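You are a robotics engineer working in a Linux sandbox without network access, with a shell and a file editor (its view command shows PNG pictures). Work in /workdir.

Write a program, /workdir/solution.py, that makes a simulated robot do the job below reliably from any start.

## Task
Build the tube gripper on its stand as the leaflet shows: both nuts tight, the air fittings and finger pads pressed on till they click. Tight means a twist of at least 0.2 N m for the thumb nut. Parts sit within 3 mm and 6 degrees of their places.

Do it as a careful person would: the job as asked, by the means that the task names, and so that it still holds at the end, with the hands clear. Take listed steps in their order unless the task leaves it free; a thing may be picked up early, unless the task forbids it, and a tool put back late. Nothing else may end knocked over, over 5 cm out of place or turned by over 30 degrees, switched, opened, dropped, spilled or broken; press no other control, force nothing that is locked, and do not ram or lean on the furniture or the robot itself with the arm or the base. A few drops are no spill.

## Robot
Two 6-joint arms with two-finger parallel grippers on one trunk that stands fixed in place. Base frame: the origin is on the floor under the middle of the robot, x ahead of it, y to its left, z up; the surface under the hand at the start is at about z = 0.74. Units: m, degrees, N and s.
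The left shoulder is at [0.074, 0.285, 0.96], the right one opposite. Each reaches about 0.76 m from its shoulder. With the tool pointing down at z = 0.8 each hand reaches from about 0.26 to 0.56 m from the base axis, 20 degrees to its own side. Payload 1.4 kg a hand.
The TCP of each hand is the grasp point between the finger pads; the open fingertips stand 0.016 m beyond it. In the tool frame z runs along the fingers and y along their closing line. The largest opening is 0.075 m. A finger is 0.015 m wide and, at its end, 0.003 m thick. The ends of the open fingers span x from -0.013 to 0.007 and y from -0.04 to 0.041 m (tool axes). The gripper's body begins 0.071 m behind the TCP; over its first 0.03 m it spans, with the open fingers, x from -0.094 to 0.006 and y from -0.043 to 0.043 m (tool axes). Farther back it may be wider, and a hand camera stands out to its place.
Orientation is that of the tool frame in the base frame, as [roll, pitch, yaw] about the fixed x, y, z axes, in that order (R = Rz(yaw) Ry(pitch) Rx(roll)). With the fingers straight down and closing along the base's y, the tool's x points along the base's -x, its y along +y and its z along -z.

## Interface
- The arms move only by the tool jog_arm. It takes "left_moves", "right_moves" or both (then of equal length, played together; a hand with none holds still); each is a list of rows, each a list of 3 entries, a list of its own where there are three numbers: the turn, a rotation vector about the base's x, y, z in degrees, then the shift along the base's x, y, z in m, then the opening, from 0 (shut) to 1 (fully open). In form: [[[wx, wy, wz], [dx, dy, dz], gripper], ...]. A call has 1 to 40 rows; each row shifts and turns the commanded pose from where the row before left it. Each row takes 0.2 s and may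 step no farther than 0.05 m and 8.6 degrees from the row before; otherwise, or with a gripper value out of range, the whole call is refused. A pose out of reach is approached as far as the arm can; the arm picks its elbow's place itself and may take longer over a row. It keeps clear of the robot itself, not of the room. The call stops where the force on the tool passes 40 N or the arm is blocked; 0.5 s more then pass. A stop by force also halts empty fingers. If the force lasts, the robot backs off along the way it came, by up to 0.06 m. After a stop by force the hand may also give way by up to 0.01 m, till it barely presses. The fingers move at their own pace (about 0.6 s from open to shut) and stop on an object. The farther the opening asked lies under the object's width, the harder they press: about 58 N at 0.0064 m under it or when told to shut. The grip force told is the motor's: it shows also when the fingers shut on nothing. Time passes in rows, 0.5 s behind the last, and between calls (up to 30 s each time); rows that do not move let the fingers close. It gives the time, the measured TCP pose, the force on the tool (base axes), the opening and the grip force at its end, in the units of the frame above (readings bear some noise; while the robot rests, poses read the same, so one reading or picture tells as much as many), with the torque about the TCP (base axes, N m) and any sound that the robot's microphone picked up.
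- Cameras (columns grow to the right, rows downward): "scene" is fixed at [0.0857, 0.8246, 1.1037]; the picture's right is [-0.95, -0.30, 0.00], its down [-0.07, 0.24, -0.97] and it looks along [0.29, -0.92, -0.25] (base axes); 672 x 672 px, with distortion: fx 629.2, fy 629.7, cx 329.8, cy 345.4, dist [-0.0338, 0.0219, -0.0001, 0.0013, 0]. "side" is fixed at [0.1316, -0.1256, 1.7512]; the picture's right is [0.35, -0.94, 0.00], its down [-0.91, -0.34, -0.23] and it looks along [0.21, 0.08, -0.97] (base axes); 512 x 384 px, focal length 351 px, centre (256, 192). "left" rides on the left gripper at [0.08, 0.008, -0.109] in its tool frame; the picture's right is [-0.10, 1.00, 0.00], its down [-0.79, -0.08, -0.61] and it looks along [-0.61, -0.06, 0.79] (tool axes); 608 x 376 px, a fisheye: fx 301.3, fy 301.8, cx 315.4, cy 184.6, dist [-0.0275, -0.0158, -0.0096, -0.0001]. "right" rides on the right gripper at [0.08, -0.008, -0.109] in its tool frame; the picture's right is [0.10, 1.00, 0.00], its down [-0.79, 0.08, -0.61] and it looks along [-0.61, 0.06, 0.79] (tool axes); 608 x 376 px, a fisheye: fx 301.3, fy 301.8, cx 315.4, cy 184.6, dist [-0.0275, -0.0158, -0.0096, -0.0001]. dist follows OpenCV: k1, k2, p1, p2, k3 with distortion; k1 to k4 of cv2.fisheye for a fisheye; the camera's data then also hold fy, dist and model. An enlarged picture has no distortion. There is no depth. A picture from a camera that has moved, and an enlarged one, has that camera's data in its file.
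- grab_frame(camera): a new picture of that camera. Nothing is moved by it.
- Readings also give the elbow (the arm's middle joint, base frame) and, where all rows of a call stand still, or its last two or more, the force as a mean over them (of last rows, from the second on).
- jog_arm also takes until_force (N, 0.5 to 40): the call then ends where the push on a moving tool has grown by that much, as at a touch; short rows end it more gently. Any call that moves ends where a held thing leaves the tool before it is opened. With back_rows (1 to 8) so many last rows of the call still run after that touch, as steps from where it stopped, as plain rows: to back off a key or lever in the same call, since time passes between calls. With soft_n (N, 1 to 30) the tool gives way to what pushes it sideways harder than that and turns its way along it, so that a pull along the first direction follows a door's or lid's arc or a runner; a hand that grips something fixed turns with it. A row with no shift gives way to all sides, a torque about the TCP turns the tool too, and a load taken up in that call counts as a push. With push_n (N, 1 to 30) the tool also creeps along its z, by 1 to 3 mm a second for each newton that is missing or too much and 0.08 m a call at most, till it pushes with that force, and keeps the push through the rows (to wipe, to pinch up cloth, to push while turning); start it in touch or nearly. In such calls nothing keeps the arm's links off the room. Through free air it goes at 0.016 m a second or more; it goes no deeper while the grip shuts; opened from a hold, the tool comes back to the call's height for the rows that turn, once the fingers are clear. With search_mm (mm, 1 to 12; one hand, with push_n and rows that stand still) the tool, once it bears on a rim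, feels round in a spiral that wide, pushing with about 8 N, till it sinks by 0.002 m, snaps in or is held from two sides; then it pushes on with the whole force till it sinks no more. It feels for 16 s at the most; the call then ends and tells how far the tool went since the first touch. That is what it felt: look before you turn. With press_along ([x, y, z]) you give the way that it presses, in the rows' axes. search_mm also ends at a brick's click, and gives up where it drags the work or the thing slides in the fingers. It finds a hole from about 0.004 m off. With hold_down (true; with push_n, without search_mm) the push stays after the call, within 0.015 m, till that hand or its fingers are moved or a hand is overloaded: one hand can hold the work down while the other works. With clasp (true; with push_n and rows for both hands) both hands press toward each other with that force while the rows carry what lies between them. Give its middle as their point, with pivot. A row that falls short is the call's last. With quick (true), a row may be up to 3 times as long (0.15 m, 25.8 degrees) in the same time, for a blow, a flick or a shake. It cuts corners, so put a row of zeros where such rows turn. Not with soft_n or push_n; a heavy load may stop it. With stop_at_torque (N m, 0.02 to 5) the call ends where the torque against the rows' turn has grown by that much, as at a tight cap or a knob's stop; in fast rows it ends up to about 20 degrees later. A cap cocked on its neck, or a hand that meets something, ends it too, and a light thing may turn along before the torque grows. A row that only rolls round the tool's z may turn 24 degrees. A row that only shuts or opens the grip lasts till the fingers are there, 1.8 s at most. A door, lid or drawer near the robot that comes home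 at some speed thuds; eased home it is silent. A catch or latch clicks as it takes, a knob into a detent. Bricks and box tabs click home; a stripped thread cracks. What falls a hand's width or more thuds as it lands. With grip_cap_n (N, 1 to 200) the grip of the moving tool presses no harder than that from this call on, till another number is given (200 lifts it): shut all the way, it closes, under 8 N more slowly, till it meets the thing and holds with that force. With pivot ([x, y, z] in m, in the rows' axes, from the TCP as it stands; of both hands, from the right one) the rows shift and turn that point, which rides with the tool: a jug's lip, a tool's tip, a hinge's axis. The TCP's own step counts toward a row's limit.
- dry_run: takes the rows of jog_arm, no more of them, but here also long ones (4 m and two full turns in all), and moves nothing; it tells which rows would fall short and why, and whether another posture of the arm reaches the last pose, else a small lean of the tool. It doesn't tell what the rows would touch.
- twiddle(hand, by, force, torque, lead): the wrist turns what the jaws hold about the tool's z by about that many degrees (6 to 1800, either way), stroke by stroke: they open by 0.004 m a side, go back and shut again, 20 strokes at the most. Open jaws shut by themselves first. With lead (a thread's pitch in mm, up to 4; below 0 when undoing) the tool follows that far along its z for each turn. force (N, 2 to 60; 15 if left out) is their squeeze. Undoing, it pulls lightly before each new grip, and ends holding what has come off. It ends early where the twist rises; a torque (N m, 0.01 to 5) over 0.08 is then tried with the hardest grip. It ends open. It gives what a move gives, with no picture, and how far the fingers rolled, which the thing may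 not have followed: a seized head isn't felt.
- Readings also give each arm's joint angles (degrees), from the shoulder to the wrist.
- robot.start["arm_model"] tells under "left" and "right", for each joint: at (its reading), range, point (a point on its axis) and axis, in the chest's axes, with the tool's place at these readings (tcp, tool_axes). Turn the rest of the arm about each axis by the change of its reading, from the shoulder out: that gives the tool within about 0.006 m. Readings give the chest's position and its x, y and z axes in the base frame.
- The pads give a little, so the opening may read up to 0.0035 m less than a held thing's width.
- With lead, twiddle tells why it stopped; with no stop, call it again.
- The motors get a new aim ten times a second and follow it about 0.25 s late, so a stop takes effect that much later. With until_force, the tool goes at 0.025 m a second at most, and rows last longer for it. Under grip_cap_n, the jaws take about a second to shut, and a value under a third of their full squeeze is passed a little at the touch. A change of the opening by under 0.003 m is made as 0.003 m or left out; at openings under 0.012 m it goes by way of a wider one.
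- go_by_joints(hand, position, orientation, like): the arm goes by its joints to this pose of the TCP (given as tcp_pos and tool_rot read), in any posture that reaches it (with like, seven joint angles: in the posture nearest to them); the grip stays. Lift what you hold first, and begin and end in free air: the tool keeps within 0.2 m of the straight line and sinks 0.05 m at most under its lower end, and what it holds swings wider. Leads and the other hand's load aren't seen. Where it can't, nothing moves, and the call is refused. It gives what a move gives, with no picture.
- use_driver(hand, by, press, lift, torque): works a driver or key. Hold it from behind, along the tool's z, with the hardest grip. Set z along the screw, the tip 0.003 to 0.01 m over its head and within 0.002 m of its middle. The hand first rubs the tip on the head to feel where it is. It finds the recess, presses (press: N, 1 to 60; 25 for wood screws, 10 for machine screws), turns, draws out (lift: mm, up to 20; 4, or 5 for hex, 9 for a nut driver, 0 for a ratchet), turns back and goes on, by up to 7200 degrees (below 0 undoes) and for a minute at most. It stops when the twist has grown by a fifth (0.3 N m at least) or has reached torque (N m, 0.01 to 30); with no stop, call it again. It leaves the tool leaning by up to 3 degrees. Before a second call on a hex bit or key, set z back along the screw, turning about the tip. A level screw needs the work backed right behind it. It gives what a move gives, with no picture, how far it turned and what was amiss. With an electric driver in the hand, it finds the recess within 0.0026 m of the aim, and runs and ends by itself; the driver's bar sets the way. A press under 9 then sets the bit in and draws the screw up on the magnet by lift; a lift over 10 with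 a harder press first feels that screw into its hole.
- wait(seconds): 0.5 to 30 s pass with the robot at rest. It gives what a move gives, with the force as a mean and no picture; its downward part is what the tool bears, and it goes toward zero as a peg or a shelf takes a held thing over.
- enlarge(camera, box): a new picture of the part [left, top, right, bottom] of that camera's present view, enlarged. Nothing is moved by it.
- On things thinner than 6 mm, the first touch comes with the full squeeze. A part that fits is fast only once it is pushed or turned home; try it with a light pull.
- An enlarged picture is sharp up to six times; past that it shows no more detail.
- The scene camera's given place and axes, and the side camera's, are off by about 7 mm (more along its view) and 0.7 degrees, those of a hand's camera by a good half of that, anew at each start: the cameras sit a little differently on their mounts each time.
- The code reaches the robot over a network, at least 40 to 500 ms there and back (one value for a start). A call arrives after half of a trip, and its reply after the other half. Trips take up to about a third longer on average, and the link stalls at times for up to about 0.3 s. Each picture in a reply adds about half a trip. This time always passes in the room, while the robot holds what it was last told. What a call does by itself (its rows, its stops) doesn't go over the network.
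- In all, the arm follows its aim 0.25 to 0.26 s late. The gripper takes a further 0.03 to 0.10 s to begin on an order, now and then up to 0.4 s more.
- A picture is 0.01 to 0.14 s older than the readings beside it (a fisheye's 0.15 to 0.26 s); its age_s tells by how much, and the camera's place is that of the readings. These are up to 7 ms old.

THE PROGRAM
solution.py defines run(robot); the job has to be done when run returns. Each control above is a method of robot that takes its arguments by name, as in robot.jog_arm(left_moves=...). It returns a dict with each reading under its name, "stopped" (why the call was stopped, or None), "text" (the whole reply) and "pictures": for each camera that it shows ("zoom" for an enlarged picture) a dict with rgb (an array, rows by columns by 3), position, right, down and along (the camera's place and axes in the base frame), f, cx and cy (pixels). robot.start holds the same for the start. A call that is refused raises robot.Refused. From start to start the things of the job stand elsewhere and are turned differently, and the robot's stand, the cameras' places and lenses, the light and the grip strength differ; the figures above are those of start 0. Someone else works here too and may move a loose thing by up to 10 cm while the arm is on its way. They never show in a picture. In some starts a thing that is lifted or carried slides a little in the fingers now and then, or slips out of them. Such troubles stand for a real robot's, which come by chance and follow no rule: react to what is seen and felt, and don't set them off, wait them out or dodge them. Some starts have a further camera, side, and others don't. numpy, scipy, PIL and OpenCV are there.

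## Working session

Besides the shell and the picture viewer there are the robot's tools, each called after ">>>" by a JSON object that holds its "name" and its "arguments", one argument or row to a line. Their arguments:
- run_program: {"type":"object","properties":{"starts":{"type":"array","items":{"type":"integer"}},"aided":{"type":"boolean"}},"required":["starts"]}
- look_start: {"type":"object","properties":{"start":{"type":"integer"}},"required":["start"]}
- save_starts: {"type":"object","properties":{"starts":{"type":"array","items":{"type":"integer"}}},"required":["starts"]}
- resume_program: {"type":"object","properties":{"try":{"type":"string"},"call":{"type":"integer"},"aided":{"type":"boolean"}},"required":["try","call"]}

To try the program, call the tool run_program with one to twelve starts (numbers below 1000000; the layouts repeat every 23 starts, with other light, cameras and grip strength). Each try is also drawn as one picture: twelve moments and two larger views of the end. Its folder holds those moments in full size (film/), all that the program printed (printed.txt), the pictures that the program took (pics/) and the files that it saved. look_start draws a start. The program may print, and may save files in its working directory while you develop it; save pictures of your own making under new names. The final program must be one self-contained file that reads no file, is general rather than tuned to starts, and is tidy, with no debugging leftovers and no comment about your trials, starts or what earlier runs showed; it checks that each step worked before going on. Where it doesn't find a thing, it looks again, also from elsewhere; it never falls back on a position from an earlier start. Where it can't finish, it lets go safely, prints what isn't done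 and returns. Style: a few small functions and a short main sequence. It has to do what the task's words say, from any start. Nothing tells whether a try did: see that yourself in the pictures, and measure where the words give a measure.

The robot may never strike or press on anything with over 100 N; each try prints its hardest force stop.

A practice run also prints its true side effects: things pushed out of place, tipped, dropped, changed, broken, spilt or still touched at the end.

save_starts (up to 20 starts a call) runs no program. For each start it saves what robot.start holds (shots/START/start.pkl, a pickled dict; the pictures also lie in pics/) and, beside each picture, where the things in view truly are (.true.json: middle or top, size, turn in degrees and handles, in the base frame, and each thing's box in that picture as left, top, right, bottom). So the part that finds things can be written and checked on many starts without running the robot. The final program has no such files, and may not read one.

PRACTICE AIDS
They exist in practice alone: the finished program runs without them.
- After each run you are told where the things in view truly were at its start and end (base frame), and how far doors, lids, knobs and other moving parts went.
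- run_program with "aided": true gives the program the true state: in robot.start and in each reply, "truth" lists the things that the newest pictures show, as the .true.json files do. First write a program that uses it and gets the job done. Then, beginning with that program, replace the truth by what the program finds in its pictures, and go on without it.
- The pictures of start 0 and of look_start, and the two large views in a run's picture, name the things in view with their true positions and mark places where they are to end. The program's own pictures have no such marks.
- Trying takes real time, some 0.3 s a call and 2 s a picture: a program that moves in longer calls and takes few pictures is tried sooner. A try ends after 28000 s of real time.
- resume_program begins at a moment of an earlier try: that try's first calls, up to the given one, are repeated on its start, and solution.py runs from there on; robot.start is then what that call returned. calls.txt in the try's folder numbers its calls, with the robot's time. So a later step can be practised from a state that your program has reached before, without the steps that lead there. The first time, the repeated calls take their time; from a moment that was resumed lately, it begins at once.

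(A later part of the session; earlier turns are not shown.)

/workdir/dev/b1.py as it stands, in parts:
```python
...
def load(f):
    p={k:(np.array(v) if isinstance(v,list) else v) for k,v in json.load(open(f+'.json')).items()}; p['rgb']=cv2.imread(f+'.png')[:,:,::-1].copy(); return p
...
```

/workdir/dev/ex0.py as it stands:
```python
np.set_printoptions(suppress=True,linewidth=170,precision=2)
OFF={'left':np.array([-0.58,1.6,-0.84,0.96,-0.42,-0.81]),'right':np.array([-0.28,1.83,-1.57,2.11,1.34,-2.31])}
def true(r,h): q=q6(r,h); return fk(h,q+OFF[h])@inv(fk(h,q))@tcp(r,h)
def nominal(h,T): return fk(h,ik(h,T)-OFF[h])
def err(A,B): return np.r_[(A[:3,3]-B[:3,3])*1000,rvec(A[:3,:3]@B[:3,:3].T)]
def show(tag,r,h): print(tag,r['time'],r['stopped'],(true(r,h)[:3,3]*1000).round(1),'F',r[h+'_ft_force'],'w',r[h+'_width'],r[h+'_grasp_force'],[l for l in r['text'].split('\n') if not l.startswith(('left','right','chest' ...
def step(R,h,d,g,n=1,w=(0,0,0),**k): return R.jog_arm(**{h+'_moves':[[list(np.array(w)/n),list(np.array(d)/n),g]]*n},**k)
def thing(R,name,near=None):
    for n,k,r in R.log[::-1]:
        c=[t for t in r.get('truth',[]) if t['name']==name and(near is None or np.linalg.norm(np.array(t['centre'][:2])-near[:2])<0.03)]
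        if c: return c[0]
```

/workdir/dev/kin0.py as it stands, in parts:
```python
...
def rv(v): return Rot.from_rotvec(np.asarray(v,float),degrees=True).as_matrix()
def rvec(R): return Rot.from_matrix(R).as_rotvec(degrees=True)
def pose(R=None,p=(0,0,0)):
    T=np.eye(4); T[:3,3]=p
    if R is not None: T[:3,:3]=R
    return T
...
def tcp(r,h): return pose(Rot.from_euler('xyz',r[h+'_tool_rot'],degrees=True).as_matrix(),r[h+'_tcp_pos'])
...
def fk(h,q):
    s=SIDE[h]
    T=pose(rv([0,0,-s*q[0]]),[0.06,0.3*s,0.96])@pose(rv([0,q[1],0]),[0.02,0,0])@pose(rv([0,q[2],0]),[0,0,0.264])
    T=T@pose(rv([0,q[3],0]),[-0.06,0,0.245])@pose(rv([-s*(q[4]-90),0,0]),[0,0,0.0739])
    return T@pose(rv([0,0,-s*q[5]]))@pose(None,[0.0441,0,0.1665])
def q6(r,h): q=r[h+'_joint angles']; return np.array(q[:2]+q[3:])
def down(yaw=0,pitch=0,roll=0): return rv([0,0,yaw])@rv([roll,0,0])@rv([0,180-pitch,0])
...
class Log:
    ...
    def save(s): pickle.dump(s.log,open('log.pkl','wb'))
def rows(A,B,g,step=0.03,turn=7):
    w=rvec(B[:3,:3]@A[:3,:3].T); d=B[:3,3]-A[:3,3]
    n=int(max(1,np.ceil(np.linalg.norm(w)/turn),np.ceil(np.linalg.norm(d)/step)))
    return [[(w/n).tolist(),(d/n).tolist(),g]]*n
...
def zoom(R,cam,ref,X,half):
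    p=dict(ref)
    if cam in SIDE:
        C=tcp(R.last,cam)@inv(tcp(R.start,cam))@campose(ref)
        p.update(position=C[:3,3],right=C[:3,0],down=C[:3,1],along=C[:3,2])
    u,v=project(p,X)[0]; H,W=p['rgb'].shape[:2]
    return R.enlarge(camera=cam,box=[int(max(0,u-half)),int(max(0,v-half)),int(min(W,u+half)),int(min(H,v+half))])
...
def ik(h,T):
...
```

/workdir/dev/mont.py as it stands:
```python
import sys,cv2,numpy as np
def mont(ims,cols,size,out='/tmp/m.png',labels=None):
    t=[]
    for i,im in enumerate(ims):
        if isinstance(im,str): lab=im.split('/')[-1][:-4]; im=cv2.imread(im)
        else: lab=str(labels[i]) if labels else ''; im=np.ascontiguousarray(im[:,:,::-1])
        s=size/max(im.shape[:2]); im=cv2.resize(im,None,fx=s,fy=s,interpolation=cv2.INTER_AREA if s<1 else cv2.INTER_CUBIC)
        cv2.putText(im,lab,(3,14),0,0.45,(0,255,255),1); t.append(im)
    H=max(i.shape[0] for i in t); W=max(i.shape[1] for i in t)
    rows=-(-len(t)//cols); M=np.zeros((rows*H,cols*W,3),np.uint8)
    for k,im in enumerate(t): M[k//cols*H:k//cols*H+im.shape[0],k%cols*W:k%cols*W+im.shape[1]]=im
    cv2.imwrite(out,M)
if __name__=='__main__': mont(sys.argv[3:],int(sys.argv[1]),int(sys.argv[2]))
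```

>>> {"name": "run_program", "arguments": {
  "starts": [0],
  "aided": true
}}

```text
start 0: the program ran to its end; ended at 39 s after 30 calls; force stops 0; side effects: none; picture: runs/007_start0/film.png
truly, at the start (base frame, m): gripper stand middle [0.416, 0.0, 0.782], turned -89.0 degrees; spacer plate middle [0.238, 0.156, 0.756], turned -87.0 degrees; gripper body middle [0.406, 0.265, 0.81], turned -9.0 degrees; dowel pin middle [0.244, -0.126, 0.766], turned -75.0 degrees; jaw sensor middle [0.427, -0.135, 0.772], turned -89.0 degrees; gripper finger middle [0.456, -0.218, 0.767], turned 114.0 degrees; dowel pin middle [0.472, -0.125, 0.766], turned -111.0 degrees; jaw sensor middle [0.428, -0.18, 0.772], turned -89.0 degrees; gripper finger middle [0.246, -0.181, 0.767], turned 126.0 degrees; thumb nut middle [0.562, -0.2, 0.752], turned 111.0 degrees; red air fitting middle [0.518, 0.017, 0.757], turned -127.0 degrees; finger pad middle [0.319, -0.224, 0.758], turned 30.0 degrees; thumb nut middle [0.552, -0.259, 0.758], turned 7.0 degrees; blue air fitting middle [0.508, -0.107, 0.757], turned -63.0 degrees; finger pad middle [0.268, -0.01, 0.758], turned 122.0 degrees; beige kit board middle [0.391, 0.0, 0.752], turned -89.0 degrees
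truly, at the end (base frame, m): gripper stand middle [0.416, 0.0, 0.782], turned -89.0 degrees; spacer plate middle [0.238, 0.156, 0.756], turned -87.0 degrees; gripper body middle [0.406, 0.265, 0.81], turned -9.0 degrees; dowel pin middle [0.244, -0.125, 0.766], turned -75.0 degrees; jaw sensor middle [0.427, -0.135, 0.772], turned -89.0 degrees; gripper finger middle [0.456, -0.218, 0.767], turned 114.0 degrees; dowel pin middle [0.472, -0.125, 0.766], turned -111.0 degrees; jaw sensor middle [0.428, -0.18, 0.772], turned -89.0 degrees; gripper finger middle [0.246, -0.18, 0.767], turned 126.0 degrees; thumb nut middle [0.562, -0.199, 0.752], turned 112.0 degrees; red air fitting middle [0.518, 0.016, 0.758], turned -48.0 degrees; finger pad middle [0.319, -0.224, 0.758], turned 29.0 degrees; thumb nut middle [0.552, -0.259, 0.758], turned 7.0 degrees; blue air fitting middle [0.509, -0.106, 0.758], turned 17.0 degrees; finger pad middle [0.268, -0.01, 0.758], turned 122.0 degrees; beige kit board middle [0.391, 0.0, 0.752], turned -89.0 degrees
above 3.3 None [425.   -0.8 853.2] F [-10.2, 10.0, -1.8] w 0.075 0.1 
down 5.2 None [426.2  -0.8 784.2] F [0.0, -0.6, 0.6] w 0.075 0.1 
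grip 7.0 None [424.5  -0.4 783.6] F [3.0, -2.8, 1.6] w 0.0478 58.5 
drag 8.1 None [423.   -0.3 783.9] F [7.1, -8.1, 1.5] w 0.0481 57.7 
drag 9.2 None [421.2   0.4 784. ] F [9.3, -6.7, -0.9] w 0.0483 58.3 
drag 10.3 None [420.5   0.6 784. ] F [14.0, -10.0, -2.9] w 0.0485 57.6 
drag 11.4 None [419.6   1.5 784.6] F [14.8, -10.6, -4.3] w 0.0488 58.5 
drag 12.5 None [418.9   2.4 785. ] F [11.7, -10.2, -5.3] w 0.0488 58.4 
drag 13.5 None [418.    2.9 785.9] F [12.6, -10.8, -8.3] w 0.049 57.8 
turn 15.3 stopped in row 2 (left hand): the held thing left the tool; the commanded pose is now the measured one [367.6  55.3 787.7] F [0.0, -0.2, 0.2] w 0.0 44.3 ['stopped in row 2 (left hand): the held thing left the tool; the commanded pose is now the measured one']
[178.4, 2.3, 102.1] [-0.1, 0.0, -0.08]
turn 16.6 stopped in row 1 (left hand): the held thing left the tool; the commanded pose is now the measured one [366.2  54.5 788.4] F [-0.4, -0.3, 0.9] w 0.0 44.5 ['stopped in row 1 (left hand): the held thing left the tool; the commanded pose is now the measured one']
[178.6, 2.6, 106.1] [-0.02, 0.0, 0.01]
turn 17.7 None [365.5  54.6 790.1] F [-3.1, 2.0, 0.5] w 0.0 43.9 
[178.8, 3.0, 117.6] [-0.04, 0.0, -0.08]
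turn 18.8 None [365.   54.3 789.4] F [-3.0, 2.5, 1.0] w 0.0 45.1 
[179.0, 2.6, 129.7] [-0.04, -0.03, -0.04]
lift 20.1 None [363.   56.  793.3] F [-0.9, -0.5, -1.0] w 0.0 44.3 
lift 21.2 None [363.4  55.1 803.9] F [-0.2, -0.2, -0.5] w 0.0 44.5 
lift 22.3 None [363.4  55.6 813.2] F [1.7, -1.3, -1.2] w 0.0 43.8 
lift 23.4 None [364.7  55.1 825.2] F [4.6, -5.1, -1.4] w 0.0 45.2 
lift 24.5 None [364.6  55.3 834.8] F [0.6, -0.5, -1.5] w 0.0 44.2 
lift 25.6 None [364.6  55.4 843.9] F [-0.6, -0.4, -1.0] w 0.0 44.5 
lift 26.6 None [365.2  55.  854.4] F [-0.4, 0.4, -1.3] w 0.0 44.6 
lift 27.7 None [365.1  54.5 864.8] F [-1.1, 0.2, -1.3] w 0.0 44.9 
wait 29.4 None [365.1  54.4 864.8] F [-0.1, 1.0, -2.3] w 0.0 45.0 
put 31.2 None [367.6  53.  852. ] F [0.9, -1.4, 1.8] w 0.0 44.8 
put 32.7 None [366.6  53.1 832.4] F [0.6, 0.3, 0.8] w 0.0 45.1 
put 34.1 None [366.1  54.  811.1] F [-0.9, -0.8, 0.8] w 0.0 44.2 
put 35.6 None [366.5  53.  791.7] F [-0.7, 0.5, 1.7] w 0.0 44.6 
end 38.6 None [365.5  55.  883. ] F [-4.6, 3.4, -2.4] w 0.075 0.1
```

```bash
cd /workdir/dev; cat > s4.py <<'E'
from fit0 import *
np.set_printoptions(suppress=True,linewidth=190,precision=2)
def jac(h,q):
    T=fk(h,q); return np.array([np.r_[(fk(h,q+d*.01)-T)[:3,3],np.radians(rvec(fk(h,q+d*.01)[:3,:3]@T[:3,:3].T))]/np.radians(.01) for d in np.eye(6)]).T
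for run in('006_start0','007_start0'):
    L=pickle.load(open(f'../runs/{run}/log.pkl','rb')); h='left'; C=tcp(L[0][2],h)
    for n,k,r in L[1:11]:
        if n=='jog_arm':
            for w,d,g in k['left_moves']: C=pose(rv(w)@C[:3,:3],C[:3,3]+d)
        if 'time' not in r: continue
        if r['stopped']: break
        q=q6(r,h); dq=ik(h,C)-q; tau=-jac(h,q).T@np.r_[r['left_ft_force'],r['left_wrist_torque']]
        print('dq',dq,'tau',tau,'kp',tau/np.radians(dq),r['left_wrist_torque'])
E
python3 s4.py
```

```text
dq [-0.02  0.94 -1.    0.44  0.02 -0.19] tau [-0.46  0.37  0.39  0.25  0.12 -0.09] kp [1068.2    22.52  -22.61   32.38  354.59   24.99] [0.04, -0.01, 0.09]
dq [-0.12  0.75 -0.17 -0.2  -0.08 -0.29] tau [ 0.03 -0.65 -1.58 -1.47  0.07 -0.28] kp [-14.92 -49.68 529.95 416.4  -47.33  54.86] [-0.01, 0.01, 0.08]
dq [-0.12  0.65 -0.27 -0.3   0.12 -0.29] tau [ 0.03  0.5   0.5   0.19 -0.02 -0.01] kp [ -11.69   43.61 -104.78  -36.77   -8.4     1.34] [0.11, 0.14, 0.06]
dq [-0.12 -2.42 -3.16  4.46  0.22 -0.19] tau [ 0.64 -8.11 -6.72 -2.68  0.11 -0.44] kp [-292.55  192.26  121.77  -34.47   29.92  130.18] [-0.15, -0.52, -0.01]
dq [-0.12 -2.42 -3.16  4.46  0.22 -0.19] tau [ 0.03 -7.56 -5.99 -2.11  0.14 -0.39] kp [-14.27 179.23 108.56 -27.18  35.45 115.47] [-0.1, -0.69, -0.03]
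dq [-0.22  0.84 -1.    0.34  0.02 -0.19] tau [ 0.53 -2.19 -3.73 -3.37 -0.   -0.45] kp [-135.94 -150.02  214.36 -562.89   -0.33  132.82] [-0.01, -0.04, 0.01]
dq [-0.12  0.78  0.   -0.3   0.02 -0.19] tau [-0.16  0.34  0.26  0.09  0.06 -0.06] kp [   73.35    25.35 16717.88   -16.76   186.15    17.71] [-0.01, 0.01, 0.06]
dq [-0.12  0.68 -0.1  -0.6   0.32 -0.29] tau [-0.05  1.09  1.23  0.62 -0.01  0.08] kp [  23.93   92.47 -713.04  -60.01   -1.32  -15.51] [0.19, 0.27, 0.05]
dq [0.04 0.14 1.16 1.18 1.42 0.27] tau [-0.76  1.63  2.8   1.73  0.66  0.26] kp [-1194.54   650.76   138.79    84.28    26.54    55.07] [0.21, 0.97, 0.0]
dq [0.2  0.05 1.28 3.95 2.02 0.53] tau [0.41 0.67 2.62 1.94 0.39 0.31] kp [120.9  792.03 117.76  28.12  11.01  33.43] [0.14, 1.0, 0.0]
dq [ 0.25 -0.    1.25  7.03  2.62  0.68] tau [0.7  0.5  3.94 3.07 0.65 0.37] kp [   157.59 -19876.42    181.05     25.03     14.2      30.75] [0.05, 1.38, 0.03]
dq [ 0.31 -0.31  1.58  9.81  2.71  0.64] tau [0.75 0.31 4.35 3.52 0.49 0.35] kp [140.19 -57.4  157.81  20.56  10.29  31.78] [-0.01, 1.04, 0.07]
dq [ 0.26 -0.74  2.   12.42  2.81  0.79] tau [ 0.03 -0.22  3.66  3.15  0.49  0.2 ] kp [  5.62  16.56 104.83  14.55   9.89  14.59] [-0.02, 0.57, 0.14]
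dq [ 0.21 -1.25  2.3  15.23  2.81  0.84] tau [ 0.13 -1.19  3.51  3.37  0.46  0.17] kp [36.38 54.9  87.44 12.68  9.41 11.33] [-0.1, 0.39, 0.19]
```

```bash
cd /workdir/dev; cat >> ex0.py <<'E'
KP=np.array([80,80,80,10,10,10.])
def jac(h,q):
    T=fk(h,q); return np.array([np.r_[(fk(h,q+d*.01)-T)[:3,3],np.radians(rvec(fk(h,q+d*.01)[:3,:3]@T[:3,:3].T))]/np.radians(.01) for d in np.eye(6)]).T
CMD={}
def cmd(R,h,C,g,step=0.03,turn=7,**k):
    A=CMD.get(h,tcp(R.last,h)); rs=rows(A,C,g,step,turn)
    for i in range(0,len(rs),40): r=R.jog_arm(**{h+'_moves':rs[i:i+40]},**k)
    CMD[h]=tcp(r,h) if r['stopped'] else C
    return r
def forced(h,T,F,M=(0,0,0)):
    q=ik(h,T)-OFF[h]; return fk(h,q+np.degrees(jac(h,q).T@np.r_[F,M]/KP))
E
cat > e2.py <<'E'
def run(robot):
    R=Log(robot); P=robot.start['pictures']; h='left'
    try:
        T=pose(down(-89),[0.427,0,0.85]); r=cmd(R,h,nominal(h,T),1); show('above',r,h)
        T[2,3]=0.778; r=cmd(R,h,nominal(h,T),1,0.012); show('down',r,h)
        r=step(R,h,(0,0,0),0,1); show('grip',r,h); T=true(r,h)
        for F in(10,15,20,24,28,32,36,40):
            r=cmd(R,h,forced(h,T,[0,0,F]),0,0.004,2); show(f'lift {F}',r,h); print('   dq',ik(h,CMD[h])-q6(r,h))
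            if r['stopped'] or true(r,h)[2,3]>T[2,3]+0.02: break
        R.enlarge(camera='scene',box=[190,300,400,480])
        r=cmd(R,h,forced(h,T,[0,0,0]),0,0.01); show('put',r,h)
        r=step(R,h,(0,0,0),1,1); r=step(R,h,(0,0,0.1),1,4); show('end',r,h)
    finally: R.save()
E
cat kin0.py ex0.py e2.py > ../solution.py
```

```text
(no output)
```

>>> {"name": "run_program", "arguments": {
  "starts": [0],
  "aided": true
}}

```text
start 0: the program ran to its end; ended at 23 s after 14 calls; force stops 0; side effects: none; picture: runs/008_start0/film.png
truly, at the start (base frame, m): gripper stand middle [0.416, 0.0, 0.782], turned -89.0 degrees; spacer plate middle [0.238, 0.156, 0.756], turned -87.0 degrees; gripper body middle [0.406, 0.265, 0.81], turned -9.0 degrees; dowel pin middle [0.244, -0.126, 0.766], turned -75.0 degrees; jaw sensor middle [0.427, -0.135, 0.772], turned -89.0 degrees; gripper finger middle [0.456, -0.218, 0.767], turned 114.0 degrees; dowel pin middle [0.472, -0.125, 0.766], turned -111.0 degrees; jaw sensor middle [0.428, -0.18, 0.772], turned -89.0 degrees; gripper finger middle [0.246, -0.181, 0.767], turned 126.0 degrees; thumb nut middle [0.562, -0.2, 0.752], turned 111.0 degrees; red air fitting middle [0.518, 0.017, 0.757], turned -127.0 degrees; finger pad middle [0.319, -0.224, 0.758], turned 30.0 degrees; thumb nut middle [0.552, -0.259, 0.758], turned 7.0 degrees; blue air fitting middle [0.508, -0.107, 0.757], turned -63.0 degrees; finger pad middle [0.268, -0.01, 0.758], turned 122.0 degrees; beige kit board middle [0.391, 0.0, 0.752], turned -89.0 degrees
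truly, at the end (base frame, m): gripper stand middle [0.418, -0.001, 0.782], turned -89.0 degrees; spacer plate middle [0.238, 0.156, 0.756], turned -87.0 degrees; gripper body middle [0.406, 0.265, 0.81], turned -9.0 degrees; dowel pin middle [0.244, -0.126, 0.766], turned -75.0 degrees; jaw sensor middle [0.427, -0.135, 0.772], turned -89.0 degrees; gripper finger middle [0.456, -0.218, 0.767], turned 114.0 degrees; dowel pin middle [0.472, -0.125, 0.766], turned -111.0 degrees; jaw sensor middle [0.428, -0.18, 0.772], turned -89.0 degrees; gripper finger middle [0.246, -0.181, 0.767], turned 126.0 degrees; thumb nut middle [0.562, -0.2, 0.752], turned 112.0 degrees; red air fitting middle [0.518, 0.016, 0.758], turned -48.0 degrees; finger pad middle [0.319, -0.224, 0.758], turned 29.0 degrees; thumb nut middle [0.552, -0.259, 0.758], turned 7.0 degrees; blue air fitting middle [0.509, -0.106, 0.758], turned 17.0 degrees; finger pad middle [0.268, -0.01, 0.758], turned 121.0 degrees; beige kit board middle [0.391, 0.0, 0.752], turned -89.0 degrees
above 3.3 None [425.8   0.4 854.3] F [-9.4, 8.3, -1.2] w 0.075 0.1 
down 5.2 None [426.8  -1.2 784.2] F [0.0, -0.5, 0.6] w 0.075 0.1 
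grip 6.9 None [424.2  -0.7 782.3] F [3.1, -2.3, 1.2] w 0.0478 58.5 
lift 10 9.6 None [423.6   0.3 784.2] F [-4.3, 4.7, -10.6] w 0.0478 58.4 
   dq [ 0.04 -2.89 -1.84  1.15  1.77 -0.  ]
lift 15 11.3 None [424.4   0.8 784.9] F [-4.7, 5.4, -15.2] w 0.0478 58.3 
   dq [ 0.14 -4.42 -2.74  1.95  2.67  0.07]
lift 20 13.0 None [424.4   0.3 786.1] F [-5.3, 5.0, -19.7] w 0.0478 57.7 
   dq [ 0.04 -5.96 -3.34  2.44  3.47  0.05]
lift 24 14.5 None [424.8   0.5 787.2] F [5.0, -3.9, -21.7] w 0.0478 58.5 
   dq [ 0.04 -7.16 -4.07  3.    4.19  0.03]
lift 28 16.0 None [424.4   0.4 787.1] F [-10.6, 10.4, -26.7] w 0.0478 58.2 
   dq [ 0.04 -8.36 -4.91  3.76  4.91 -0.1 ]
lift 32 17.4 None [425.    0.1 789. ] F [5.7, -6.0, -29.3] w 0.0478 57.8 
   dq [ 0.04 -9.47 -5.45  4.22  5.53 -0.02]
lift 36 19.2 stopped in row 4 (left hand): the arm was blocked; the commanded pose is now the measured one [426.2  -1.7 782.5] F [-3.0, 2.3, -1.7] w 0.0478 58.1 ['stops so far: 1', 'stopped in row 4 (left hand): the arm was blocked; the commanded pose is now the measured one']
   dq [-0.05 -0.07  0.11 -0.1   0.02 -0.01]
put 20.4 None [424.6  -2.5 783.3] F [6.5, -5.1, -2.8] w 0.0478 57.9 ['stops so far: 1']
end 23.0 None [426.3  -0.1 891.4] F [-6.1, 6.1, -1.7] w 0.075 0.1 ['stops so far: 1']
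```

```bash
cd /workdir
cd dev; cat > e2.py <<'E'
def run(robot):
    R=Log(robot); P=robot.start['pictures']; h='left'
    try:
        Rr=down(-33,40); T=pose(Rr,np.array([0.428,0.062,0.792])-Rr@[0,0,0.004]); A=T.copy(); A[2,3]+=0.06
        r=cmd(R,h,nominal(h,A),0.4); show('above',r,h)
        r=cmd(R,h,nominal(h,T),0.4,0.012); show('down',r,h)
        r=step(R,h,(0,0,0),0,1); show('grip',r,h); T=true(r,h); u=rv([0,0,-33])@[-1,0,0]; T0=T.copy(); F=10
        for i in range(22):
            r=cmd(R,h,forced(h,T,u*F+[0,0,13]),0,0.006,2); show(f'pull {F}',r,h); print('   dq',ik(h,CMD[h])-q6(r,h))
            s=(true(r,h)[:3,3]-T[:3,3])@u
            if s<0.006: F+=3
            T[:3,3]+=u*max(s,0)
            if r['stopped'] or (T[:3,3]-T0[:3,3])@u>0.09 or F>33: break
        R.enlarge(camera='scene',box=[190,300,400,480])
        r=cmd(R,h,forced(h,T,[0,0,0]),0,0.01); show('put',r,h)
        r=step(R,h,(0,0,0),1,1); r=step(R,h,(0,0,0.1),1,4); show('end',r,h)
    finally: R.save()
E
cat kin0.py ex0.py e2.py > ../solution.py
```

```text
(no output)
```

>>> {"name": "run_program", "arguments": {
  "starts": [0],
  "aided": true
}}

```text
start 0: the program ran to its end; ended at 32 s after 22 calls; force stops 1, the hardest at 43 N; side effects: none; picture: runs/009_start0/film.png
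truly, at the start (base frame, m): gripper stand middle [0.416, 0.0, 0.782], turned -89.0 degrees; spacer plate middle [0.238, 0.156, 0.756], turned -87.0 degrees; gripper body middle [0.406, 0.265, 0.81], turned -9.0 degrees; dowel pin middle [0.244, -0.126, 0.766], turned -75.0 degrees; jaw sensor middle [0.427, -0.135, 0.772], turned -89.0 degrees; gripper finger middle [0.456, -0.218, 0.767], turned 114.0 degrees; dowel pin middle [0.472, -0.125, 0.766], turned -111.0 degrees; jaw sensor middle [0.428, -0.18, 0.772], turned -89.0 degrees; gripper finger middle [0.246, -0.181, 0.767], turned 126.0 degrees; thumb nut middle [0.562, -0.2, 0.752], turned 111.0 degrees; red air fitting middle [0.518, 0.017, 0.757], turned -127.0 degrees; finger pad middle [0.319, -0.224, 0.758], turned 30.0 degrees; thumb nut middle [0.552, -0.259, 0.758], turned 7.0 degrees; blue air fitting middle [0.508, -0.107, 0.757], turned -63.0 degrees; finger pad middle [0.268, -0.01, 0.758], turned 122.0 degrees; beige kit board middle [0.391, 0.0, 0.752], turned -89.0 degrees
truly, at the end (base frame, m): gripper stand middle [0.382, 0.026, 0.782], turned -69.0 degrees; spacer plate middle [0.238, 0.157, 0.756], turned -87.0 degrees; gripper body middle [0.406, 0.266, 0.81], turned -9.0 degrees; dowel pin middle [0.244, -0.125, 0.766], turned -75.0 degrees; jaw sensor middle [0.427, -0.134, 0.772], turned -89.0 degrees; gripper finger middle [0.456, -0.218, 0.767], turned 114.0 degrees; dowel pin middle [0.472, -0.125, 0.766], turned -111.0 degrees; jaw sensor middle [0.428, -0.179, 0.772], turned -89.0 degrees; gripper finger middle [0.246, -0.18, 0.767], turned 126.0 degrees; thumb nut middle [0.562, -0.199, 0.752], turned 112.0 degrees; red air fitting middle [0.518, 0.016, 0.758], turned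 -48.0 degrees; finger pad middle [0.319, -0.224, 0.758], turned 35.0 degrees; thumb nut middle [0.552, -0.259, 0.758], turned 7.0 degrees; blue air fitting middle [0.509, -0.106, 0.758], turned 17.0 degrees; finger pad middle [0.268, -0.01, 0.758], turned 127.0 degrees; beige kit board middle [0.391, 0.0, 0.752], turned -89.0 degrees
26.3  62.2 858.6] F [4.1, -2.4, 0.3] w 0.0299 0.1 
down 4.1 None [426.7  62.3 799.2] F [-0.2, -0.3, 1.2] w 0.0299 0.1 
grip 5.2 None [426.1  61.2 799.3] F [0.5, 0.5, 0.9] w 0.0053 58.5 
pull 10 6.7 None [425.9  60.9 800.7] F [5.9, -5.8, -12.7] w 0.0053 57.7 
   dq [ 0.06 -2.57  0.01  2.15  0.15  0.06]
pull 13 8.4 None [424.8  60.7 800.6] F [15.2, -9.0, -14.7] w 0.0053 58.3 
   dq [-0.03 -2.16  0.66  5.81  0.12  0.06]
pull 16 10.1 None [422.2  61.9 799.2] F [11.1, -7.3, -5.2] w 0.0053 57.7 
   dq [-0.02 -1.85  1.22  9.1   0.19  0.06]
pull 19 11.8 None [416.4  65.9 798.6] F [14.9, -9.4, -5.5] w 0.0053 58.5 
   dq [-0.01 -1.14  1.93 11.66  0.27  0.06]
pull 19 12.8 None [411.8  67.7 798.8] F [14.8, -10.6, -4.9] w 0.0053 58.4 
   dq [-0.11 -1.29  2.26 12.    0.37  0.16]
pull 22 14.5 None [404.3  70.  798.5] F [14.3, -10.4, -2.6] w 0.0053 57.8 
   dq [-0.29 -0.58  2.62 15.46  0.44  0.16]
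pull 22 15.6 None [399.4  73.  798.4] F [17.1, -14.3, -7.9] w 0.0053 57.8 
   dq [-0.19 -0.89  3.45 14.88  0.84  0.16]
pull 25 17.5 None [390.5  77.  796.9] F [13.5, -11.3, -0.9] w 0.0053 58.0 
   dq [-0.38 -0.31  4.02 17.88  0.92  0.16]
pull 25 18.6 None [382.5  81.2 797. ] F [15.0, -13.7, -2.7] w 0.0053 57.4 
   dq [-0.48 -0.23  3.94 18.35  1.12  0.17]
pull 25 19.7 None [374.5  85.  797.2] F [16.1, -13.9, -2.4] w 0.0053 58.6 
   dq [-0.67 -0.07  3.87 18.72  0.82 -0.03]
pull 25 20.8 None [368.3  88.5 796.9] F [13.4, -14.3, -2.7] w 0.0053 57.8 
   dq [-0.67 -0.28  4.02 19.14  1.12  0.07]
pull 25 21.8 None [362.3  91.7 797.4] F [14.9, -14.6, -2.4] w 0.0053 58.0 
   dq [-0.77 -0.16  4.21 18.93  1.23  0.18]
pull 25 22.7 None [362.2  91.7 797.3] F [14.7, -14.2, -3.4] w 0.0053 58.5 
   dq [-0.77 -1.18  5.9  18.38  1.23  0.18]
pull 28 23.6 None [362.2  91.7 797.3] F [14.6, -13.4, -2.4] w 0.0053 58.3 
   dq [-0.76 -0.87  6.8  21.95  1.2   0.18]
pull 31 24.5 None [362.1  91.7 797.3] F [15.3, -14.0, -4.0] w 0.0053 58.1 
   dq [-0.75 -0.54  7.67 25.52  1.17  0.17]
put 28.9 stopped in row 17 (left hand): the force on the tool passed its limit at 43 N (the readings are from after the stop); the commanded pose is now the measured one [369.   87.7 800.5] F [2.5, 0.0, 0.7] w 0.0053 57.9 ['stops so far: 1, the hardest at 43 N', 'stopped in row 17 (left hand): the force on the tool passed its limit at 43 N (the readings are from after the stop); the commanded pose is now the measured one']
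end 31.7 None [370.2  87.7 898.3] F [-0.2, 0.2, -3.0] w 0.075 0.0 ['stops so far: 1, the hardest at 43 N']
```

```bash
cd /workdir/dev; cat >> ex0.py <<'E'
def servo(R,h,T,g,n=4,step=0.03,tol=0.7):
    r=cmd(R,h,nominal(h,T),g,step); es=[]
    for i in range(n+1):
        e=err(T,true(r,h)); es.append(round(float(np.linalg.norm(e[:3])),1))
        if np.linalg.norm(e[:3])<tol or i==n: break
        C=CMD[h]; r=cmd(R,h,pose(rv(e[3:]*0.5)@C[:3,:3],C[:3,3]+e[:3]*0.0008),g)
    print('  servo',es,e); return r
def up(T,d): return pose(None,[0,0,d])@T
def pick(R,h,T,w):
    g=min(1,(w+0.02)/0.075); cmd(R,h,nominal(h,up(T,0.07)),g); r=servo(R,h,T,g,2,0.015,1.0); G=true(r,h)
    r=step(R,h,(0,0,0),0,1); show('grip',r,h); G=true(r,h); r=cmd(R,h,nominal(h,up(T,0.09)),0,0.02); return G
def inhand(R,h): R.enlarge(camera=h,box=[255,115,375,235])
def sink(R,h,T,depth,F=(4,),g=0):
    for f in F:
        r=cmd(R,h,forced(h,up(T,-depth),[0,0,-f]),g,0.005); print('  sink',f,err(true(r,h),T),r[h+'_ft_force'],r['stopped'],[l for l in r['text'].split('\n') if not l.startswith(('left','right','chest','time'))])
    return r
def release(R,h,w,lift=0.07):
    T=true(R.last,h); cmd(R,h,nominal(h,T),0); g=min(1,(w+0.014)/0.075); step(R,h,(0,0,0),g,1); cmd(R,h,nominal(h,up(T,lift)),g,0.02)
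SW=pose(rv([0,0,-89]),[0.416,0,0.75])
def S(x,y,z): return (SW@[x/1000,(y+11)/1000,z/1000,1])[:3]
def tr(R,*names):
    r=R.grab_frame(camera='side'); print([(t['name'],t['centre'],t['yaw'],t['tilt']) for t in r['truth'] if any(n in t['name'] for n in names)])
def szoom(R,X,half=60): return zoom(R,'scene',R.start['pictures']['scene'],X,half)
E
cat > e3.py <<'E'
def run(robot):
    R=Log(robot); P=robot.start['pictures']
    try:
        cmd(R,'left',pose(down(0,0),[0.28,0.35,1.0]),1)
        h='right'
        for (x,y),yaw,sx in(((0.244,-0.126),40,36),((0.472,-0.125),90,-36)):
            c=np.array([x,y,0.766]); Rr=down(yaw); G=pick(R,h,pose(Rr,c+[0,0,0.018]),0.004); inhand(R,h)
            off=G[:3,3]-c; print(off)
            T=pose(down(45),S(sx,11,27+16)+[0,0,off[2]]); cmd(R,h,nominal(h,up(T,0.06)),0); servo(R,h,up(T,0.004),0); inhand(R,h); szoom(R,T[:3,3])
            sink(R,h,T,0.008,(2,5,10)); release(R,h,0.008); tr(R,'dowel')
        cmd(R,h,pose(down(0,0),[0.28,-0.3,1.0]),1)
        h='left'; c=np.array([0.238,0.156,0.756])
        G=pick(R,h,pose(down(-87),c+[0,0,0.012]),0.044); R.enlarge(camera=h,box=[165,0,465,300]); tr(R,'spacer')
    finally: R.save()
E
cat kin0.py ex0.py e3.py > ../solution.py
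```

```text
(no output)
```

>>> {"name": "run_program", "arguments": {
  "starts": [0],
  "aided": true
}}

```text
start 0: the program crashed; ended at 36 s after 29 calls; force stops 0; side effects: gr pin1 is still touched; picture: runs/010_start0/film.png
truly, at the start (base frame, m): gripper stand middle [0.416, 0.0, 0.782], turned -89.0 degrees; spacer plate middle [0.238, 0.156, 0.756], turned -87.0 degrees; gripper body middle [0.406, 0.265, 0.81], turned -9.0 degrees; dowel pin middle [0.244, -0.126, 0.766], turned -75.0 degrees; jaw sensor middle [0.427, -0.135, 0.772], turned -89.0 degrees; gripper finger middle [0.456, -0.218, 0.767], turned 114.0 degrees; dowel pin middle [0.472, -0.125, 0.766], turned -111.0 degrees; jaw sensor middle [0.428, -0.18, 0.772], turned -89.0 degrees; gripper finger middle [0.246, -0.181, 0.767], turned 126.0 degrees; thumb nut middle [0.562, -0.2, 0.752], turned 111.0 degrees; red air fitting middle [0.518, 0.017, 0.757], turned -127.0 degrees; finger pad middle [0.319, -0.224, 0.758], turned 30.0 degrees; thumb nut middle [0.552, -0.259, 0.758], turned 7.0 degrees; blue air fitting middle [0.508, -0.107, 0.757], turned -63.0 degrees; finger pad middle [0.268, -0.01, 0.758], turned 122.0 degrees; beige kit board middle [0.391, 0.0, 0.752], turned -89.0 degrees
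truly, at the end (base frame, m): gripper stand middle [0.416, 0.0, 0.782], turned -89.0 degrees; spacer plate middle [0.238, 0.156, 0.756], turned -87.0 degrees; gripper body middle [0.406, 0.265, 0.81], turned -9.0 degrees; dowel pin middle [0.44, -0.031, 0.797], turned -71.0 degrees; jaw sensor middle [0.427, -0.135, 0.772], turned -89.0 degrees; gripper finger middle [0.456, -0.218, 0.767], turned 114.0 degrees; dowel pin middle [0.472, -0.126, 0.851], turned -111.0 degrees; jaw sensor middle [0.428, -0.18, 0.772], turned -89.0 degrees; gripper finger middle [0.246, -0.181, 0.767], turned 126.0 degrees; thumb nut middle [0.562, -0.2, 0.752], turned 112.0 degrees; red air fitting middle [0.518, 0.016, 0.758], turned -48.0 degrees; finger pad middle [0.319, -0.224, 0.758], turned 29.0 degrees; thumb nut middle [0.552, -0.259, 0.758], turned 7.0 degrees; blue air fitting middle [0.509, -0.106, 0.758], turned 16.0 degrees; finger pad middle [0.268, -0.01, 0.758], turned 121.0 degrees; beige kit board middle [0.391, 0.0, 0.752], turned -89.0 degrees
  servo [3.0, 0.5] [ 0.11  0.25  0.4   0.21 -0.01  0.07]
grip 8.6 None [ 243.5 -125.7  783.4] F [0.4, -0.4, 0.5] w 0.0064 58.0 
[-0.    0.    0.02]
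  servo [4.4, 3.0, 0.9, 0.8, 0.8] [-0.61 -0.07 -0.51 -0.17  0.09 -0.22]
  sink 2 [-0.09  0.7  -0.21  0.23 -0.31  0.22] [1.3, 1.6, 3.9] None []
  sink 5 [-0.21  0.86 -1.22  0.23 -0.31  0.12] [3.8, 2.5, 8.6] None []
  sink 10 [ 0.36 -0.07 -1.9   0.09 -0.17  0.02] [5.5, 4.0, 11.7] None []
[('dowel pin', [0.44, -0.031, 0.797], -71.0, 0), ('dowel pin', [0.472, -0.125, 0.766], -111.0, 0)]
  servo [5.3, 2.6, 1.4] [ 0.28 -0.04  1.41  0.06  0.13  0.03]
grip 33.5 None [ 471.8 -124.9  782.3] F [-2.3, -1.2, 0.3] w 0.0064 58.0 
[-0.    0.    0.02]
Traceback (most recent call last):
  File "solution.py", line 119, in run
    T=pose(down(45),S(sx,11,27+16)+[0,0,off[2]]); cmd(R,h,nominal(h,up(T,0.06)),0); servo(R,h,up(T,0.004),0); inhand(R,h); szoom(R,T[:3,3])
                                                          ~~~~~~~^^^^^^^^^^^^^^
  File "solution.py", line 69, in nominal
    def nominal(h,T): return fk(h,ik(h,T)-OFF[h])
                                  ~~~~~~~^~~~~~~
TypeError: unsupported operand type(s) for -: 'NoneType' and 'float'
```

```bash
cd /workdir/runs/010_start0/pics; ls | tr '\n' ' '; python3 ../../../dev/mont.py 3 500 $(ls *zoom.png | head -3)
```

```text
000_left.json 000_left.png 000_right.json 000_right.png 000_scene.json 000_scene.png 000_side.json 000_side.png 008_zoom.json 008_zoom.png 016_zoom.json 016_zoom.png 017_zoom.json 017_zoom.png 026_side.json 026_side.png 034_zoom.json 034_zoom.png 
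```

View /tmp/m.png

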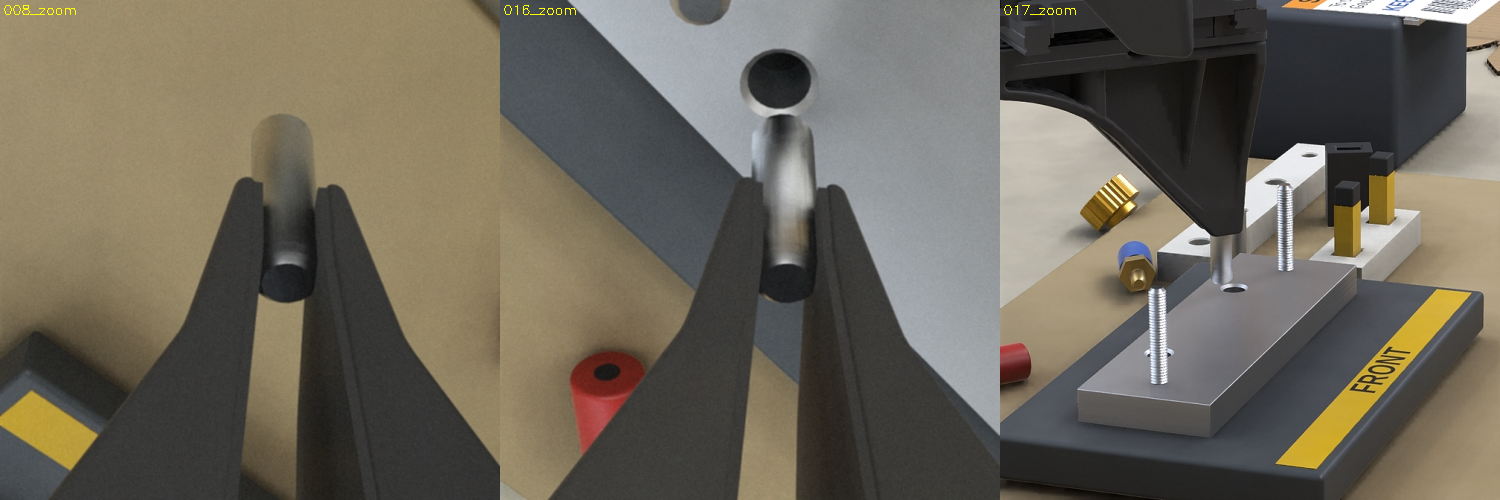

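```bash
cd /workdir
cd dev; cat > e4.py <<'E'
def run(robot):
    R=Log(robot); P=robot.start['pictures']
    try:
        h='left'; X=np.array([0.27,0.42,0.95])
        for yaw,pit,g in((16,0,1),(106,0,1),(106,0,0.2),(-74,0,0.2),(16,0,0.2)):
            r=cmd(R,h,nominal(h,pose(down(yaw,pit),X)),g); step(R,h,(0,0,0),g,1); szoom(R,X+[0,0,0.07],200)
        for g in(1,0.6,0.3,0.1,0): step(R,h,(0,0,0),g,1); R.enlarge(camera=h,box=[200,90,430,320])
        c=np.array([0.268,-0.01,0.758]); cmd(R,'right',pose(down(0,0),[0.25,-0.35,1.0]),1)
        cmd(R,h,nominal(h,pose(down(-58),c+[0,0,0.12])),1); zoom(R,h,P[h],c,50); print(thing(R,'finger pad',c))
        pick(R,h,pose(down(-58),c+[0,0,0.015]),0.02); inhand(R,h)
        for yaw,roll in((16,0),(16,60),(106,0),(-74,0)):
            r=cmd(R,h,nominal(h,pose(rv([roll,0,0])@down(yaw),X+[0,0,0.0])),0); szoom(R,X+[0,0,-0.01],60)
        h='right'
        for g in(1,0.6,0.3,0.1,0): step(R,h,(0,0,0),g,1); R.enlarge(camera=h,box=[200,90,430,320])
        step(R,h,(0,0,0),1,1)
        for box in([0,-100,300,200],[165,-150,465,150],[100,0,500,150]):
            try: r=R.enlarge(camera=h,box=box); print(box,{k:v for k,v in r['pictures']['zoom'].items() if k in('f','cx','cy')})
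            except Exception as e: print(e)
    finally: R.save()
E
cat kin0.py ex0.py e4.py > ../solution.py
```

```text
(no output)
```

>>> {"name": "run_program", "arguments": {
  "starts": [0],
  "aided": true
}}

```text
start 0: the program ran to its end; ended at 67 s after 56 calls; force stops 0; side effects: gr tip1 is still touched; picture: runs/011_start0/film.png
truly, at the start (base frame, m): gripper stand middle [0.416, 0.0, 0.782], turned -89.0 degrees; spacer plate middle [0.238, 0.156, 0.756], turned -87.0 degrees; gripper body middle [0.406, 0.265, 0.81], turned -9.0 degrees; dowel pin middle [0.244, -0.126, 0.766], turned -75.0 degrees; jaw sensor middle [0.427, -0.135, 0.772], turned -89.0 degrees; gripper finger middle [0.456, -0.218, 0.767], turned 114.0 degrees; dowel pin middle [0.472, -0.125, 0.766], turned -111.0 degrees; jaw sensor middle [0.428, -0.18, 0.772], turned -89.0 degrees; gripper finger middle [0.246, -0.181, 0.767], turned 126.0 degrees; thumb nut middle [0.562, -0.2, 0.752], turned 111.0 degrees; red air fitting middle [0.518, 0.017, 0.757], turned -127.0 degrees; finger pad middle [0.319, -0.224, 0.758], turned 30.0 degrees; thumb nut middle [0.552, -0.259, 0.758], turned 7.0 degrees; blue air fitting middle [0.508, -0.107, 0.757], turned -63.0 degrees; finger pad middle [0.268, -0.01, 0.758], turned 122.0 degrees; beige kit board middle [0.391, 0.0, 0.752], turned -89.0 degrees
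truly, at the end (base frame, m): gripper stand middle [0.416, 0.0, 0.782], turned -89.0 degrees; spacer plate middle [0.238, 0.156, 0.756], turned -87.0 degrees; gripper body middle [0.406, 0.265, 0.81], turned -9.0 degrees; dowel pin middle [0.244, -0.126, 0.766], turned -75.0 degrees; jaw sensor middle [0.427, -0.135, 0.772], turned -89.0 degrees; gripper finger middle [0.456, -0.218, 0.767], turned 114.0 degrees; jaw sensor middle [0.428, -0.18, 0.772], turned -89.0 degrees; gripper finger middle [0.246, -0.181, 0.767], turned 126.0 degrees; thumb nut middle [0.562, -0.2, 0.752], turned 111.0 degrees; red air fitting middle [0.518, 0.017, 0.757], turned -125.0 degrees; finger pad middle [0.319, -0.224, 0.758], turned 30.0 degrees; thumb nut middle [0.552, -0.259, 0.758], turned 7.0 degrees; blue air fitting middle [0.508, -0.107, 0.757], turned -62.0 degrees; finger pad middle [0.27, 0.422, 0.929], turned -49.0 degrees; sample label middle [0.486, -0.385, 0.815], turned -90.0 degrees; brown mailer left inner wall middle [0.365, -0.481, 0.741], turned to 0.0 degrees (shut 90.0, open 0.0)
truly, parts that move: brown mailer left inner wall turns from 90 (shut) to 0 (open) degrees: 0 at the start, 0 to 0 on the way, 0 at the end
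{'name': 'finger pad', 'centre': [0.268, -0.01, 0.758], 'size': [0.016, 0.02, 0.02], 'yaw': 122.0, 'tilt': 90, 'foot_top_z': [0.75, 0.766]}
  servo [1.8, 0.7] [-0.06 -0.62  0.31  0.21  0.2   0.03]
grip 40.0 None [268.4  -9.6 774.8] F [-0.9, 0.1, 1.0] w 0.0184 57.8 
-100 is not a number from 0 to 376
-150 is not a number from 0 to 376
[100, 0, 500, 150] {'f': 295.9, 'cx': 344.1, 'cy': 468.1}
```

```bash
cd /workdir/runs/011_start0/pics; Z=($(ls *zoom.png)); echo ${Z[@]}; python3 ../../../dev/mont.py 4 400 ${Z[0]} ${Z[1]} ${Z[2]} ${Z[3]} ${Z[12]} ${Z[13]} ${Z[14]} ${Z[15]} ${Z[11]} ${Z[21]} ${Z[22]} ${Z[23]}
```

```text
003_zoom.png 007_zoom.png 010_zoom.png 014_zoom.png 018_zoom.png 020_zoom.png 022_zoom.png 024_zoom.png 027_zoom.png 029_zoom.png 033_zoom.png 040_zoom.png 043_zoom.png 045_zoom.png 048_zoom.png 051_zoom.png 053_zoom.png 055_zoom.png 057_zoom.png 060_zoom.png 062_zoom.png 064_zoom.png
```

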